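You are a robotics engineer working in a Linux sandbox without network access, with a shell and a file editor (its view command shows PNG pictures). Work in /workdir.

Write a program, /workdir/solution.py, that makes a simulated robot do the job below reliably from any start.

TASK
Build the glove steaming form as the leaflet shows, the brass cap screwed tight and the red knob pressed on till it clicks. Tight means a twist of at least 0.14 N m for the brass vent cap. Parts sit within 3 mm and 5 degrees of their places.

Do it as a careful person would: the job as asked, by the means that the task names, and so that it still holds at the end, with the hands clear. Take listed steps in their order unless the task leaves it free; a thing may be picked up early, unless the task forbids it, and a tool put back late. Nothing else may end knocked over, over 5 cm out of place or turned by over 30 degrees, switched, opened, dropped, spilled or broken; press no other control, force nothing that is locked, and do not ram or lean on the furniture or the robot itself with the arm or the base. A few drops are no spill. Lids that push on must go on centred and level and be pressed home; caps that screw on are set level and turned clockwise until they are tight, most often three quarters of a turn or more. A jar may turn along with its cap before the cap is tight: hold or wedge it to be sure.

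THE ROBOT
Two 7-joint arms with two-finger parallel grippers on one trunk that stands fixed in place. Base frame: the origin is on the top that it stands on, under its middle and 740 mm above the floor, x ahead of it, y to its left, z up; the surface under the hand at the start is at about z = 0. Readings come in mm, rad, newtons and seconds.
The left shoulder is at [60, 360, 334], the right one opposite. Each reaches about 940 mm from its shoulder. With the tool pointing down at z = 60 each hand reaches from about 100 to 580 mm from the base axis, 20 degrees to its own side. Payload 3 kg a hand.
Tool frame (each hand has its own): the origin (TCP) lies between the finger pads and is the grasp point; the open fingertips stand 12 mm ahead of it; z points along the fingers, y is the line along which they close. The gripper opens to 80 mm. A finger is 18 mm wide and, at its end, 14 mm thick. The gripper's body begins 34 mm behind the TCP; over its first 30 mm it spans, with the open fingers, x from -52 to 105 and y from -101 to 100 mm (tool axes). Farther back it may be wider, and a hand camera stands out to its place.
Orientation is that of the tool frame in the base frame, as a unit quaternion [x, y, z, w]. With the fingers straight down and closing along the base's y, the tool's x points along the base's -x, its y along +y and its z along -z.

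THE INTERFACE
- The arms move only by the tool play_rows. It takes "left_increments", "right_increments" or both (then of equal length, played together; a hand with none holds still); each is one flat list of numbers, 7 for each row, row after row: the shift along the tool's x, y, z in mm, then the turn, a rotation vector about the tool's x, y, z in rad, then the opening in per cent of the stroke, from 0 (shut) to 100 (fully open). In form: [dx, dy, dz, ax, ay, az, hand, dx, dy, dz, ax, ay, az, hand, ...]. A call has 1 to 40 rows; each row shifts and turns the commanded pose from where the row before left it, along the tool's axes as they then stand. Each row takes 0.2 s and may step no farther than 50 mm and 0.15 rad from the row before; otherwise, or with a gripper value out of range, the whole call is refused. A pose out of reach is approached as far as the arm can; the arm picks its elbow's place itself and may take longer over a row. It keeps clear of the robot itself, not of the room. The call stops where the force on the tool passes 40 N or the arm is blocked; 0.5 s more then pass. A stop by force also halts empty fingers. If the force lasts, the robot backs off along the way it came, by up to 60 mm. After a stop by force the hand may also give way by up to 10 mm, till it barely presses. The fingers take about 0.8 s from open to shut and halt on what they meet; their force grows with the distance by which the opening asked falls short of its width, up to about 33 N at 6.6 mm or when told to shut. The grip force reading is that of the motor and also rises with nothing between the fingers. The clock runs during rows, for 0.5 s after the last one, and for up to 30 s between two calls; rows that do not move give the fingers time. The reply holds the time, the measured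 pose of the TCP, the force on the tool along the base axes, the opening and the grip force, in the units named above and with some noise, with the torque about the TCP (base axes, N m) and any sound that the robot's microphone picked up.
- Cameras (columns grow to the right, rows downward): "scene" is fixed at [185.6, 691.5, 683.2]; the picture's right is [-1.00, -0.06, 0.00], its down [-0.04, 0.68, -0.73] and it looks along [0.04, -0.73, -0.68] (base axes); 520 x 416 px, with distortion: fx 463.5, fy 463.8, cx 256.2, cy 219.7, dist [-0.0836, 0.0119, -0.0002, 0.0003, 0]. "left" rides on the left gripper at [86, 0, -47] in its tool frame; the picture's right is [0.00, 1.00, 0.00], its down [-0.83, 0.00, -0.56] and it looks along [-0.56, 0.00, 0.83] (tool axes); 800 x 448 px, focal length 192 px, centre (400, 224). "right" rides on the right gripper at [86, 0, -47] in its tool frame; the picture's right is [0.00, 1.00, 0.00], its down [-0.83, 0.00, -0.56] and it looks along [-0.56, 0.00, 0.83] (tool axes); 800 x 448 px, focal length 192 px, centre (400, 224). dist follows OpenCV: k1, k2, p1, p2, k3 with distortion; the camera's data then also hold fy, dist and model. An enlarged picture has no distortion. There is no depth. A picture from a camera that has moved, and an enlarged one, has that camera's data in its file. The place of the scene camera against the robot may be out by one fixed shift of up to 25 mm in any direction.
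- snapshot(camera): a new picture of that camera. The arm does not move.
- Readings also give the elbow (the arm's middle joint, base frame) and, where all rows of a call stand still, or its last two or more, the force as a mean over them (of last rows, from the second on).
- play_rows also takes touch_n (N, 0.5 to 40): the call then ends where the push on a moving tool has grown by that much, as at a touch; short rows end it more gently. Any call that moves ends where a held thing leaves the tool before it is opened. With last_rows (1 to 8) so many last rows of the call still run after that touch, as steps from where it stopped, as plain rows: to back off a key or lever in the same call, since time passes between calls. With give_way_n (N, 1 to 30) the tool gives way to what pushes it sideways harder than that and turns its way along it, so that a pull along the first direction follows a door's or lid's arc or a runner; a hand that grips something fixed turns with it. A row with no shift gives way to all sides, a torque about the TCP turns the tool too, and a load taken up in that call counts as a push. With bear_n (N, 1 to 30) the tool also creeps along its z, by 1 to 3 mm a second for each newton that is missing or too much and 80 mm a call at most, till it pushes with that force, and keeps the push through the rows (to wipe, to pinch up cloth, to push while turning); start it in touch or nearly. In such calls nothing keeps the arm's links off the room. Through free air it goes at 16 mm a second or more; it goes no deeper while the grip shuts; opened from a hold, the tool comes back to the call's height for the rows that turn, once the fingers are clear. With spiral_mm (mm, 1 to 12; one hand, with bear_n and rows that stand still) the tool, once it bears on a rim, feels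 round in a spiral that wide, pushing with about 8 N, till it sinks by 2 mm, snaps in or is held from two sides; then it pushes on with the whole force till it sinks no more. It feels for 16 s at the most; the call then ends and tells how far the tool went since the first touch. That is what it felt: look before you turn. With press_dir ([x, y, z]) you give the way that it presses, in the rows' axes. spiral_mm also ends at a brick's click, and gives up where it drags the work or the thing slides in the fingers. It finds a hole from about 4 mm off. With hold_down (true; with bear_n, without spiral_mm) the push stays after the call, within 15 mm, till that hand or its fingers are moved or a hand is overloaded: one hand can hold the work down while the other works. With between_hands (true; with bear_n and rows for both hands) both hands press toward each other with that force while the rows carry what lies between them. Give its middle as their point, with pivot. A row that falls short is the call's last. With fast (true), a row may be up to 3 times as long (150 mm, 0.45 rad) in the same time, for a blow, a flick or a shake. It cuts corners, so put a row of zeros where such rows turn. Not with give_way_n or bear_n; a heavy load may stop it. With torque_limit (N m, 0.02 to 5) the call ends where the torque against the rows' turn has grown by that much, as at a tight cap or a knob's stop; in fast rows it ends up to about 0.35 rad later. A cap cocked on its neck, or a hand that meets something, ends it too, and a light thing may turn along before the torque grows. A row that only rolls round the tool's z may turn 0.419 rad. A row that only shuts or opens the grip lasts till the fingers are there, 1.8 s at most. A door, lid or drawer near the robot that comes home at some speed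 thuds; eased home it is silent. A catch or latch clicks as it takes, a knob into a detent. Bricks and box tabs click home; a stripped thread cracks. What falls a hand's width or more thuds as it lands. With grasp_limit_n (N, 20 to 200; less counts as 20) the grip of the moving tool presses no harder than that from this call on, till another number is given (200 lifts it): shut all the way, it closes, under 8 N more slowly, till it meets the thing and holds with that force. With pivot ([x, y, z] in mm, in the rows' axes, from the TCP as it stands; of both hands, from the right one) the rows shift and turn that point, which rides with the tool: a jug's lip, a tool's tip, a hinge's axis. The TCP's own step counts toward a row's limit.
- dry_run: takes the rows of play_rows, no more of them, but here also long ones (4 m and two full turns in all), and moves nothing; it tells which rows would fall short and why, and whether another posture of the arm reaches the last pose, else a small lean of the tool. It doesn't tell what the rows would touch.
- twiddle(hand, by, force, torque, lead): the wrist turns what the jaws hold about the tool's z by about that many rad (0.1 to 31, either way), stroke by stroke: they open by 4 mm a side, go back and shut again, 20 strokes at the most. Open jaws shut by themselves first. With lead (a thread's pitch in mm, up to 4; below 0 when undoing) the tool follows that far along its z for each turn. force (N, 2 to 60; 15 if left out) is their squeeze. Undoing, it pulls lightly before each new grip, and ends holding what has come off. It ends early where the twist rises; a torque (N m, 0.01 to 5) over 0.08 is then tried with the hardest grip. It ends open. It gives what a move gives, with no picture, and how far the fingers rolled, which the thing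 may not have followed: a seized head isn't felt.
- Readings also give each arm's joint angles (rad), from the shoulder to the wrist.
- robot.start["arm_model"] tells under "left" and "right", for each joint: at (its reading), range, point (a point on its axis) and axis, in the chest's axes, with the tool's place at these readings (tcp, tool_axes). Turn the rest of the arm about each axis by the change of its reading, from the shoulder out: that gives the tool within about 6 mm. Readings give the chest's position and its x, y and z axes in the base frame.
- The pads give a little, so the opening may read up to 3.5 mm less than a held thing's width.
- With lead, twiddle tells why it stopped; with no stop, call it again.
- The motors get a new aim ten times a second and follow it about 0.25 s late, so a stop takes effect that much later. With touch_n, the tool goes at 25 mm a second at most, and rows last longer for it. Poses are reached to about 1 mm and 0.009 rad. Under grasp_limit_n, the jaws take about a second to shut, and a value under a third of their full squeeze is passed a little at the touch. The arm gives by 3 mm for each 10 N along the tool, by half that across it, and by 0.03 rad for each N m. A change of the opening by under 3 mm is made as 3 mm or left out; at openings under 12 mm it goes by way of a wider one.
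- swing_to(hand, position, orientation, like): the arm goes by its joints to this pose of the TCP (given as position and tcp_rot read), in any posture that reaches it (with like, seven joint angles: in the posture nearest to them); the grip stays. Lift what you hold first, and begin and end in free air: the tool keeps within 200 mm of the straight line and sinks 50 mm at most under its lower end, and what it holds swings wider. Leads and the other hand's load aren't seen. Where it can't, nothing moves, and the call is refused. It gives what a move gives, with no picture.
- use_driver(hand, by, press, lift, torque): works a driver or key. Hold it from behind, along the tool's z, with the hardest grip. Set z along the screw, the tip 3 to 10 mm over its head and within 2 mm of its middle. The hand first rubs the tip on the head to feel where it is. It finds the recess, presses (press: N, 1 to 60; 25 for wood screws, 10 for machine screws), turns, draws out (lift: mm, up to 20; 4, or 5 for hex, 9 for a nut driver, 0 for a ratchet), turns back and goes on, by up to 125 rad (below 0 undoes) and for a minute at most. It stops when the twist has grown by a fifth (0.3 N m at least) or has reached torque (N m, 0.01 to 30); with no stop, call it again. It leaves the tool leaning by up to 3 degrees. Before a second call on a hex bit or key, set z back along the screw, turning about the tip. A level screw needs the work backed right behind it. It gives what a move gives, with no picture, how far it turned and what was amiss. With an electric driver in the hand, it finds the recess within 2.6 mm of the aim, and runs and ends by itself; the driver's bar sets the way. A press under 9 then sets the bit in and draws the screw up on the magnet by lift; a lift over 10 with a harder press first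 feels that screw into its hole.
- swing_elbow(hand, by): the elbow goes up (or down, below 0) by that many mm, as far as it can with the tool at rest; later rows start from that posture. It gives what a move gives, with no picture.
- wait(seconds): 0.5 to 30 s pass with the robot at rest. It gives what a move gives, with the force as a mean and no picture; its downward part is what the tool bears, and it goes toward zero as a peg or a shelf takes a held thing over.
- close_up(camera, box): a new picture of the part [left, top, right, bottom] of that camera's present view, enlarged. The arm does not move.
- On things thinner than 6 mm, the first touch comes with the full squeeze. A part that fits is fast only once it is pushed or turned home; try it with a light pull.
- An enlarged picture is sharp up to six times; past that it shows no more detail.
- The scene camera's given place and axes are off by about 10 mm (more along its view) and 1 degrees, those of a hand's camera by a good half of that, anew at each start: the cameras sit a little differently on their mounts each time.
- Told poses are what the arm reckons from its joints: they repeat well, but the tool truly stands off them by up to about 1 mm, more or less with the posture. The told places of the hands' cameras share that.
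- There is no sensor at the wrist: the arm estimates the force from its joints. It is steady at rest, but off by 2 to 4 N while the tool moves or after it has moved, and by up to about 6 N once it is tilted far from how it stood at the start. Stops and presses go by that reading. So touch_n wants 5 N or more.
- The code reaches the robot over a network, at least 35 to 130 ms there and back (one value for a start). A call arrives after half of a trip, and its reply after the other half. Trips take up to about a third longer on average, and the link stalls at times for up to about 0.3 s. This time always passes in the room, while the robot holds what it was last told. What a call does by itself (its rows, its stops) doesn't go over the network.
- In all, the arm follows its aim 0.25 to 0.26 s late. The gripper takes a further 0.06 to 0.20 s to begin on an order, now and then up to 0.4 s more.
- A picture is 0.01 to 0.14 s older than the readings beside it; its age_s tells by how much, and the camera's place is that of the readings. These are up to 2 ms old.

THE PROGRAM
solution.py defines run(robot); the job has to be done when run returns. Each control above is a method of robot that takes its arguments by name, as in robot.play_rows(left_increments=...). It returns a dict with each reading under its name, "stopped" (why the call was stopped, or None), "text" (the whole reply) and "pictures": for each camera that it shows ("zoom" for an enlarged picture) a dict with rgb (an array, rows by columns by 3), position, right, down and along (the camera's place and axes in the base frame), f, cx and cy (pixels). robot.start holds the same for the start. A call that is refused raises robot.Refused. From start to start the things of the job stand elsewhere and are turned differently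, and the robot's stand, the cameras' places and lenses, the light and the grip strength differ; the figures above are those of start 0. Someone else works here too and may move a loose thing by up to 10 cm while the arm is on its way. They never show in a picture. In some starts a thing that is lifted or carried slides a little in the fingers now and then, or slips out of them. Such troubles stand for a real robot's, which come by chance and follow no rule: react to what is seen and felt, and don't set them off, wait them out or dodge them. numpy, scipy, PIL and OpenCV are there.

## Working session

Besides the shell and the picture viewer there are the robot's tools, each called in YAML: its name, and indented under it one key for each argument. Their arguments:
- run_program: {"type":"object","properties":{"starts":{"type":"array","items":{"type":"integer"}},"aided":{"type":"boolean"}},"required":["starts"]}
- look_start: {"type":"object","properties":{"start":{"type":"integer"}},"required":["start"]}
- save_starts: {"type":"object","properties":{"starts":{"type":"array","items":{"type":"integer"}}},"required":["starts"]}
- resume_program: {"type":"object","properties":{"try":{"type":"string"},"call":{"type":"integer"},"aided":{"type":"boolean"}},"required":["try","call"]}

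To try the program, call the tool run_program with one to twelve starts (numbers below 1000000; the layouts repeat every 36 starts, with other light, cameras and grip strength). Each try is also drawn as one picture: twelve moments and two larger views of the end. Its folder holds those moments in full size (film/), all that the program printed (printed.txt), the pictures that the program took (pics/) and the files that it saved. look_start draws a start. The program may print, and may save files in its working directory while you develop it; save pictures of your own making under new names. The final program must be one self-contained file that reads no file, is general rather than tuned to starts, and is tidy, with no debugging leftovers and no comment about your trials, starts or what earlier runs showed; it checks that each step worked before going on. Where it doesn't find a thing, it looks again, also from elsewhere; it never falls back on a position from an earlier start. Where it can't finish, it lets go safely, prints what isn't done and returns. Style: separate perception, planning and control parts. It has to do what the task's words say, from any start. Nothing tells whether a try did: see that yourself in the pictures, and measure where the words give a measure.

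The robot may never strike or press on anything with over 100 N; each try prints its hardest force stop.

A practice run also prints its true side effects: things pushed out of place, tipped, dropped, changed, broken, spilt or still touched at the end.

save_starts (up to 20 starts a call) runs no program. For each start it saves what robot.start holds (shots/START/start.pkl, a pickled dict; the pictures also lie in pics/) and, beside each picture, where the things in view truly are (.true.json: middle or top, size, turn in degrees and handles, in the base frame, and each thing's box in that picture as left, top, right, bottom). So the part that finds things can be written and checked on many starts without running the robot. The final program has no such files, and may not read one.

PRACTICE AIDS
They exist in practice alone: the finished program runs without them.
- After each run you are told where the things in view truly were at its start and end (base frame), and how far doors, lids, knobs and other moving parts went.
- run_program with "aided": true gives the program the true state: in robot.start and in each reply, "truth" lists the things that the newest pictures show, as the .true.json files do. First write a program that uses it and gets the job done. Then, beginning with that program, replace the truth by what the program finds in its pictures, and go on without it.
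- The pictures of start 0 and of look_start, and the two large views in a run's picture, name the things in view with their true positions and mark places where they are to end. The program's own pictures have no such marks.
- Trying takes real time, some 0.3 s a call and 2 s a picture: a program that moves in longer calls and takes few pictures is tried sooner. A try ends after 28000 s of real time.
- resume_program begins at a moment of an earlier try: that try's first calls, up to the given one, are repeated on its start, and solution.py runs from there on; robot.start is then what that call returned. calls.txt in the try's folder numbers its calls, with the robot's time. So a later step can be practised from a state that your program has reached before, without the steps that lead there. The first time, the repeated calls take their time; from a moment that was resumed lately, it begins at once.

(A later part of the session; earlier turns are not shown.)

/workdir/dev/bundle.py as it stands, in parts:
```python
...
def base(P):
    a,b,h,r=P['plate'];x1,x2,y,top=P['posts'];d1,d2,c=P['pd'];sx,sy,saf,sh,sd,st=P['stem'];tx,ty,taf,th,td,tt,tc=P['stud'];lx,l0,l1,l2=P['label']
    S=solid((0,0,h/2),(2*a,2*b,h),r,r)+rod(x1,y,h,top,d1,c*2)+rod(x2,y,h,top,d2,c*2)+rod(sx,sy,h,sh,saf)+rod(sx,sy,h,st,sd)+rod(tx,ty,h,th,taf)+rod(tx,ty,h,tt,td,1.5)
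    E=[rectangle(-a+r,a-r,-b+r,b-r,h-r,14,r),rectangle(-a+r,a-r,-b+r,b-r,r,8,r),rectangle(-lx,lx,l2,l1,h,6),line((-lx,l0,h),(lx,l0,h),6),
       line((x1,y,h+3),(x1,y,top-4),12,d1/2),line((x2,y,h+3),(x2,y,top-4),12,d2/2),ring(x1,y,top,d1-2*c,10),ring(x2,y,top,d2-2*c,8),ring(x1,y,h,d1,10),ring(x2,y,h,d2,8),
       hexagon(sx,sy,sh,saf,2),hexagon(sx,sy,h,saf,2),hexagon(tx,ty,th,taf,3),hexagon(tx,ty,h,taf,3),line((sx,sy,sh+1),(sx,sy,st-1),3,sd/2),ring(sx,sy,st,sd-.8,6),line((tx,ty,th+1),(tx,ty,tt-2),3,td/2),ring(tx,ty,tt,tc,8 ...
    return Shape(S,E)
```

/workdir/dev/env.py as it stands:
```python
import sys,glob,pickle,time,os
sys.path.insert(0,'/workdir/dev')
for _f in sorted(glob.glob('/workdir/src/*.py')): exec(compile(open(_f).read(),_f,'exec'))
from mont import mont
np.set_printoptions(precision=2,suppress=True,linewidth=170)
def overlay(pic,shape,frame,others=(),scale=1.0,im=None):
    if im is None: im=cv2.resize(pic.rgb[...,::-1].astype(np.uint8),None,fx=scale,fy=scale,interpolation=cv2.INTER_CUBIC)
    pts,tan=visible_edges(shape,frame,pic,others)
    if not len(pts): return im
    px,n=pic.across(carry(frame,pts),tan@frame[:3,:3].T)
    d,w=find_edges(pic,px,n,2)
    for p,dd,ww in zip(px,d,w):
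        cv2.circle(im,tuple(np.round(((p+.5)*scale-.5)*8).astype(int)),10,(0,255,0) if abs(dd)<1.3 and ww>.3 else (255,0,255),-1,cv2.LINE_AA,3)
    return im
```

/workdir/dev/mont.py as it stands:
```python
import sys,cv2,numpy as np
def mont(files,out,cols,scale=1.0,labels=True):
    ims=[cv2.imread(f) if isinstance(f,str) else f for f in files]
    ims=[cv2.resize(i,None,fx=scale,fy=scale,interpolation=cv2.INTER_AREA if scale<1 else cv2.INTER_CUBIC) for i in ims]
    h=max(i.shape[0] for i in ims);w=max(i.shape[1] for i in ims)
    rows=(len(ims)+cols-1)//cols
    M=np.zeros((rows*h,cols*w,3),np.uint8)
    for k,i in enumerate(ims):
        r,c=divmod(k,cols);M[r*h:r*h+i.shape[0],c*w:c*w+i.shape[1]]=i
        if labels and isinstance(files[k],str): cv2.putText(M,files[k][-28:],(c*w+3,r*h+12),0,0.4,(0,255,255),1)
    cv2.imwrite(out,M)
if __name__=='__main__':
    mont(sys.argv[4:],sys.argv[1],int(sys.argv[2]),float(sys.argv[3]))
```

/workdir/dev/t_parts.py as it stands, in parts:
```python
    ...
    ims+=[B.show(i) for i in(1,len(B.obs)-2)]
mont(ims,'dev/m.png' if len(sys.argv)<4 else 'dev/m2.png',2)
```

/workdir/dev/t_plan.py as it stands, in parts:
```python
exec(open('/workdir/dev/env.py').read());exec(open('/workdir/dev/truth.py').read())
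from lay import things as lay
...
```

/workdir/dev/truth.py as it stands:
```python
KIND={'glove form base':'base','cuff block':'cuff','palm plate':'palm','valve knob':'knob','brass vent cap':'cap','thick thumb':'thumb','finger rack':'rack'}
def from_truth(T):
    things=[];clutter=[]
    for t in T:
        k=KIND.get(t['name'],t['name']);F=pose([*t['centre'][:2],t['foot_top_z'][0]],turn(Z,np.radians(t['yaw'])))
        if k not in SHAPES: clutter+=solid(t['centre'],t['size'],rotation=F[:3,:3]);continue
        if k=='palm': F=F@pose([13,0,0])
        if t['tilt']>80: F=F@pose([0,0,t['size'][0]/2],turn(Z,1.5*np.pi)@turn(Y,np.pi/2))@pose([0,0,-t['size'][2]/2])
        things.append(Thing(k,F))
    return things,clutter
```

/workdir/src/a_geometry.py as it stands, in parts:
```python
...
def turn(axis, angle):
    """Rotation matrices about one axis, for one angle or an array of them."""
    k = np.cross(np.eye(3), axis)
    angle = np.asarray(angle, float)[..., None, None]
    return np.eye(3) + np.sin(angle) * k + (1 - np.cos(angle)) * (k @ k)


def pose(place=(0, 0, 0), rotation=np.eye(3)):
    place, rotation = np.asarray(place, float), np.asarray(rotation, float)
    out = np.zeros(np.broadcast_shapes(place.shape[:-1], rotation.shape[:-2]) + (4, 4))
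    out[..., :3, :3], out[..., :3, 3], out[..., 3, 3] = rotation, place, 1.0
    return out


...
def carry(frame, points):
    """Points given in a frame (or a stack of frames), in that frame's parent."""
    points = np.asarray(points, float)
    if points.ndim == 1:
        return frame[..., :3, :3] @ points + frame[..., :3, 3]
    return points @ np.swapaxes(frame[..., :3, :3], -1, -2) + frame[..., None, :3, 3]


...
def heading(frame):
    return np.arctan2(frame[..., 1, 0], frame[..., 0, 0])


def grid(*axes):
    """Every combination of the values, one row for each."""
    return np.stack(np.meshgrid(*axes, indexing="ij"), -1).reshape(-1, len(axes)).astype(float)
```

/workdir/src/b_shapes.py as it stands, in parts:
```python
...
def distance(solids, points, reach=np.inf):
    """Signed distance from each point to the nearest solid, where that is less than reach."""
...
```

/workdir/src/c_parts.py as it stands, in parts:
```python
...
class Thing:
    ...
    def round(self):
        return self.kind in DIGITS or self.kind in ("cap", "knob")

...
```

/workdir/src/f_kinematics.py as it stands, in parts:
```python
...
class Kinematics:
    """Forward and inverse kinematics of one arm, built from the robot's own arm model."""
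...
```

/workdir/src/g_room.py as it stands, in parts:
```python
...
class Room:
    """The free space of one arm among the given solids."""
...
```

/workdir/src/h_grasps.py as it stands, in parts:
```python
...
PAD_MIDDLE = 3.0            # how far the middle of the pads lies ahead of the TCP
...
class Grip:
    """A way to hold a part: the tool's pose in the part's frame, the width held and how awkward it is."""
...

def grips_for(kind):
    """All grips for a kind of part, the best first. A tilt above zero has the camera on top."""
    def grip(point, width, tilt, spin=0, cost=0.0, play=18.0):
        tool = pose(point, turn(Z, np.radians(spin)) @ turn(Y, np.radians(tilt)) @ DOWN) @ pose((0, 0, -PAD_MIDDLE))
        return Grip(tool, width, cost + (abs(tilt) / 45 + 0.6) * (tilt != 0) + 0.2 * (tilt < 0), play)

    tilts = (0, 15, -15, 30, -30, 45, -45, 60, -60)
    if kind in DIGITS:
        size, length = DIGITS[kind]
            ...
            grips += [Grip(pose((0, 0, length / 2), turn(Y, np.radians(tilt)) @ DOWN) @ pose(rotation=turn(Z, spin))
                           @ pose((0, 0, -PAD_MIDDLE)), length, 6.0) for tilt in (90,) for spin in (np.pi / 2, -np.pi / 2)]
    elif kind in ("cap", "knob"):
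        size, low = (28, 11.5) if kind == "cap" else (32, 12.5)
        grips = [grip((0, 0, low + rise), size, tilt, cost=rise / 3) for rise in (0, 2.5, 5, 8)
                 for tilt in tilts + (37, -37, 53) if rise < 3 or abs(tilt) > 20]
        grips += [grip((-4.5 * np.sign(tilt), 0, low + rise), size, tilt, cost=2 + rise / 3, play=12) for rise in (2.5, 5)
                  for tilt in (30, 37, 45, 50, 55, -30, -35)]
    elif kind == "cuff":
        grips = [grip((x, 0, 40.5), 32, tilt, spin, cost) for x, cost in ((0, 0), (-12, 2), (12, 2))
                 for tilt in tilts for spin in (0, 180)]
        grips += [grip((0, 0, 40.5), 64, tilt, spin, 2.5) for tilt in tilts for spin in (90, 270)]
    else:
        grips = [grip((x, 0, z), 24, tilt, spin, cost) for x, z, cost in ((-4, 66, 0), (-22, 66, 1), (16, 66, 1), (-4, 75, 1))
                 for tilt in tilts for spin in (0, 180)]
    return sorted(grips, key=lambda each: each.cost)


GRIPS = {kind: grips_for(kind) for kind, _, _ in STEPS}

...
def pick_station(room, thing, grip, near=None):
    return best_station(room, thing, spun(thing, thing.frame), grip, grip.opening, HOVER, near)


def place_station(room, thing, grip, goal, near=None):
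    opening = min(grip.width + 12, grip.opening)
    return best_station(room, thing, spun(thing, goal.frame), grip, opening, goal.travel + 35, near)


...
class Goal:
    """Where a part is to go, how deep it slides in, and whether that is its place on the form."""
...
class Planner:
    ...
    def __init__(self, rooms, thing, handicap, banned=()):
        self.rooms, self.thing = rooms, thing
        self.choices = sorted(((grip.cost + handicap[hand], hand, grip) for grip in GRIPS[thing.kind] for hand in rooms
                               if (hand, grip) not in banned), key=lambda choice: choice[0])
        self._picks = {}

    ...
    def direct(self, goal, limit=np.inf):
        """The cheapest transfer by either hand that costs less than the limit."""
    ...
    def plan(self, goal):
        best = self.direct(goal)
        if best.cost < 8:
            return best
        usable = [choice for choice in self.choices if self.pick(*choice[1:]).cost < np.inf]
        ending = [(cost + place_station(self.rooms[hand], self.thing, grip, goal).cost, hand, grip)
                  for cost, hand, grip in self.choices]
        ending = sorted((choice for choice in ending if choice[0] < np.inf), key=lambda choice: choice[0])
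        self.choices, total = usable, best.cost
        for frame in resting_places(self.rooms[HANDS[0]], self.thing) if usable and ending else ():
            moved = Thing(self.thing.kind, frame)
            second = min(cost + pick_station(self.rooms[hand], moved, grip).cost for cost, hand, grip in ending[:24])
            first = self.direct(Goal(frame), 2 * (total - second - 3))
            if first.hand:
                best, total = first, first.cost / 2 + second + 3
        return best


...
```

```bash
cd /workdir; cat > dev/t_draw.py <<'EOF'
exec(open('/workdir/dev/env.py').read());exec(open('/workdir/dev/truth.py').read())
from lay import things as lay
ims=[]
for a in sys.argv[1:]:
    s,kind=a.split(':');T,cl=from_truth(lay(int(s)));th=[t for t in T if t.kind.startswith(kind)][0];c=th.middle
    P=grid(np.arange(150,-150,-1),np.arange(150,-150,-1),[0])+[c[0],c[1],0];H=np.zeros(len(P))
    sol=cl+FIXTURES[1:]+ARM_FEET+[x for t in T for x in t.solids]
    for z in (5,11,18,30,45,60,80,95,150,250): H[distance(sol,P+[0,0,z],2)<0]=z
    im=cv2.applyColorMap((np.sqrt(H/250)*255).astype(np.uint8).reshape(300,300),cv2.COLORMAP_TURBO)
    tip=carry(th.frame,[0,0,70]) if kind=='thumb' else c;cv2.circle(im,(int(150+c[1]-tip[1]),int(150+c[0]-tip[0])),3,(255,255,255),-1)
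    cv2.putText(im,f'{a} {c[0]:.0f},{c[1]:.0f}',(3,14),0,.5,(255,255,255));ims.append(im)
mont(ims,'dev/m.png',5)
EOF
python dev/t_draw.py 0:cap 15:cap 17:palm 5:thumb 7:thumb 10:thumb 11:thumb 26:thumb 35:thumb 14:thumb
```

```text
(no output)
```

View /workdir/dev/m.png

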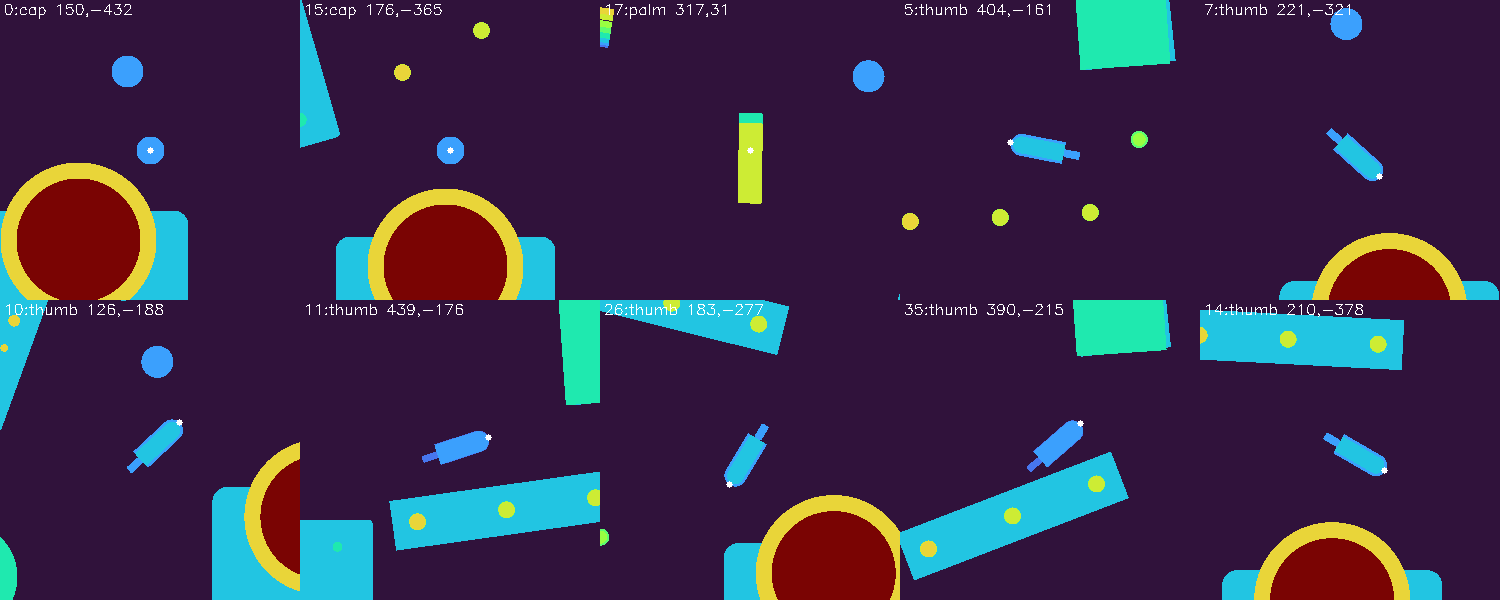

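```bash
cd /workdir; cat > dev/t_plan2.py <<'EOF'
exec(open('/workdir/dev/env.py').read());exec(open('/workdir/dev/truth.py').read())
from lay import things as lay
for a in sys.argv[1:]:
    s,want=a.split(':');s=int(s)
    st=pickle.load(open(f'shots/{s}/start.pkl','rb'));K={h:Kinematics(st,h) for h in HANDS}
    T,cl=from_truth(lay(s));base=[t for t in T if t.kind=='base'][0];done=[]
    for kind,seat,travel in STEPS:
        c=[t for t in T if t.kind==kind and t not in done]
        if not c: continue
        th=c[0];sol=cl+[x for t in T if t is not th for x in t.solids]
        goal=Goal(base.frame@pose(seat),travel,True)
        if kind==want:
          pk=[];pl=[]
          for h in HANDS:
            R=Room(K[h],sol)
            for g in GRIPS[kind]:
                n=f'{h[0]}{np.degrees(np.arctan2(g.tool[2,0],-g.tool[2,2])):.0f}'+('e' if g.width>60 else '')
                pk.append((pick_station(R,th,g).cost,n));pl.append((place_station(R,th,g,goal).cost,n))
          f=lambda L:' '.join(f'{n}:{c:.1f}' for c,n in sorted(L)[:7] if c<99)
          print(a,'base',base.frame[:2,3],round(np.degrees(heading(base.frame))),'\n  pick',f(pk),'\n  place',f(pl))
          break
        th.frame=goal.frame;done.append(th)
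EOF
export OMP_NUM_THREADS=1 OPENBLAS_NUM_THREADS=1; python dev/t_plan2.py 17:palm 5:thumb 7:thumb 10:thumb 11:thumb 26:thumb 35:thumb 28:thumb
```

```text
17:palm base [ 127. -181.] 160 
  pick r0:0.0 r0:0.0 r0:0.1 r15:0.1 r0:0.1 r0:0.1 r-15:0.1 
  place 
5:thumb base [331. 200.] -46 
  pick  
  place r0:0.1 r0:0.1 r15:0.2 r15:0.2 r30:0.2 r30:0.3 r-15:0.3
7:thumb base [233.  78.] -92 
  pick  
  place r0:0.1 r0:0.1 r15:0.1 r15:0.1 r45:0.2 r52:0.2 r52:0.2
10:thumb base [260.   0.] 160 
  pick  
  place l15:0.0 l15:0.0 l45:0.1 l-52:0.1 l45:0.1 l-52:0.1 l-60:0.1
11:thumb base [275. -23.] 0 
  pick  
  place r15:0.4 r15:0.4 r-15:0.5 r0:0.5 r-15:0.5 r30:0.5 r0:0.5
26:thumb base [187.   9.] 91 
  pick  
  place l-45:0.1 l45:0.1 l45:0.1 l-30:0.2 l-45:0.2 l-30:0.2 l30:0.2
35:thumb base [318.  49.] -4 
  pick  
  place r0:0.1 r0:0.1 r15:0.2 r15:0.2 r30:0.3 r45:0.3 r-15:0.3
28:thumb base [175. -16.] 13 
  pick l45e:1.0 l45e:2.5 r45e:3.7 r45e:6.8 
  place r30:0.7 r-15:0.8 r-15:0.8 r15:0.8 r15:0.8 r0:0.9 r0:0.9
```

```bash
cd /workdir; python - <<'EOF'
s=open('/workdir/src/h_grasps.py').read()
a=s.index("def grips_for(kind):");b=s.index('    elif kind == "cuff":')
s=s[:a]+'''def grips_for(kind, upright):
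    """All grips for a kind of part. A tilt above zero has the camera on top."""
    def grip(point, width, tilt, spin=0, cost=0.0, play=18.0, roll=0):
        axes = turn(Z, np.radians(spin)) @ turn(Y, np.radians(tilt)) @ DOWN @ turn(Z, np.radians(roll))
        cost += (abs(tilt) / 45 + 0.6) * (tilt != 0) + 0.2 * (tilt < 0)
        return Grip(pose(point, axes) @ pose((0, 0, -PAD_MIDDLE)), width, cost, play)

    tilts = (0, 15, -15, 30, -30, 45, -45, 60, -60)
    if kind in DIGITS and upright:
        size, length = DIGITS[kind]
        grips = [grip((0, 0, length - depth), size, tilt, cost=cost) for depth, cost in ((26, 0), (17, 0.4))
                 for tilt in tilts + (52, -52, 75, 90)]
    elif kind in DIGITS:
        size, length = DIGITS[kind]

        def above_table(tilt):
            corner = 9 * (abs(np.sin(np.radians(tilt))) + abs(np.cos(np.radians(tilt))))
            return np.sign(tilt) * (corner + 3 - size / 2)

        grips = [grip((above_table(tilt), 0, length - depth), size, tilt, cost=cost, play=play)
                 for depth, cost, play in ((24, 0, 18), (17, 0.8, 10), (42, 1.5, 10))
                 for tilt in (37, 45, 60, 75, 90, 110, 130, -52, -60, -75, -90, -110, -125)]
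        if length < 72:
            grips += [grip((above_table(90), 0, length / 2), length, 90, cost=4, roll=roll) for roll in (90, -90)]
    elif kind in ("cap", "knob"):
        size, low = (28, 11.5) if kind == "cap" else (32, 12.5)
        grips = [grip((0, 0, low + rise), size, tilt, cost=rise / 3) for rise in (0, 2.5, 5, 8)
                 for tilt in tilts + (37, -37, 53) if rise < 3 or abs(tilt) > 20]
        grips += [grip((4.5 * np.sign(tilt), 0, low + rise), size, tilt, cost=2 + rise / 3, play=12) for rise in (3.5, 6)
                  for tilt in (30, 37, 45, 50, 55, -30, -35)]
'''+s[b:]
s=s.replace("GRIPS = {kind: grips_for(kind) for kind, _, _ in STEPS}","GRIPS = {(kind, upright): grips_for(kind, upright) for kind, _, _ in STEPS for upright in (True, False)}")
s=s.replace("for grip in GRIPS[thing.kind] for hand in rooms\n                               if","for hand in rooms for grip in GRIPS[thing.kind, thing.upright]\n                               if")
s=s.replace("""        ending = [(cost + place_station(self.rooms[hand], self.thing, grip, goal).cost, hand, grip)
                  for cost, hand, grip in self.choices]""","""        ending = [(grip.cost + place_station(room, self.thing, grip, goal).cost, hand, grip)
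                  for hand, room in self.rooms.items() for grip in GRIPS[self.thing.kind, self.thing.kind not in DIGITS]]""")
s=s.replace("first = self.direct(Goal(frame), 2 * (total - second - 3))","first = self.direct(Goal(frame), 2 * (total - second - 3) if second < np.inf else 0.0)")
s=s.replace("    return sorted(grips, key=lambda each: each.cost)","    return grips")
open('/workdir/src/h_grasps.py','w').write(s)
s=open('/workdir/dev/truth.py').read()
s=s.replace("F=pose([*t['centre'][:2],t['foot_top_z'][0]]","F=pose([*t['centre'][:2],t['foot_top_z'][0]*(t['foot_top_z'][0]>2)]")
open('/workdir/dev/truth.py','w').write(s)
s=open('/workdir/dev/t_plan2.py').read()
s=s.replace("GRIPS[kind]","GRIPS[kind,th.upright]")
open('/workdir/dev/t_plan2.py','w').write(s)
EOF
export OMP_NUM_THREADS=1 OPENBLAS_NUM_THREADS=1; (timeout 550 python dev/t_plan.py 0 3 4 5 7 9 10 11 13 14 > /tmp/a.txt 2>&1 & timeout 550 python dev/t_plan.py 15 18 23 24 25 26 28 30 31 35 > /tmp/b.txt 2>&1; wait); sort -n /tmp/a.txt /tmp/b.txt
```

```text
 0 cap:R55/11.2>L0/2.2 scr55/0.3 pr0.2 10s
 3 scr55/0.2 kno:- thu:R-90/6.8 4s
 4 scr110/0.2 pr0.1 3s
 5 scr110/0.2 pr0.1 thu:L110/6.3>R-52/7.2 13s
 7 scr55/0.7 pr0.1 thu:L130/4.1>R-52/3.1 14s
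 9 scr110/0.2 pr0.1 cuf:L0/3.0>R0/1.8 thu:L-90/6.1 19s
10 scr80/0.5 pr0.0 thu:L45/9.5>L-52/2.2 11s
11 scr55/0.2 pr0.1 thu:R110/6.4>R60/3.9 11s
13 cap:L-30/6.6 scr110/0.2 pr0.0 thu:L-110/6.0>L-52/2.5 11s
14 scr110/0.2 pr0.0 thu:R45/16.6>R-52/2.4 11s
15 cap:XXXX scr110/0.3 kno:R37/6.2 pr0.1 10s
18 scr55/0.2 pr0.6 thu:R-60/7.2 4s
23 scr110/0.1 pr0.0 thu:R-75/3.8>R-52/4.4 8s
24 cap:- pr0.5 thu:R90/6.8 3s
25 scr55/0.2 pr0.0 thu:L-75/5.4>R-52/3.4 12s
26 scr55/0.2 pr0.1 thu:L45/11.1>L-52/3.6 13s
28 scr110/0.3 pr0.4 thu:L-110/8.5>R-52/7.1 7s
30 scr110/0.4 pr0.5 thu:XXXX sho:- 5s
31 cap:- pr0.0 thu:L-52/10.5 7s
35 scr110/0.1 pr0.5 thu:XXXX 6s
```

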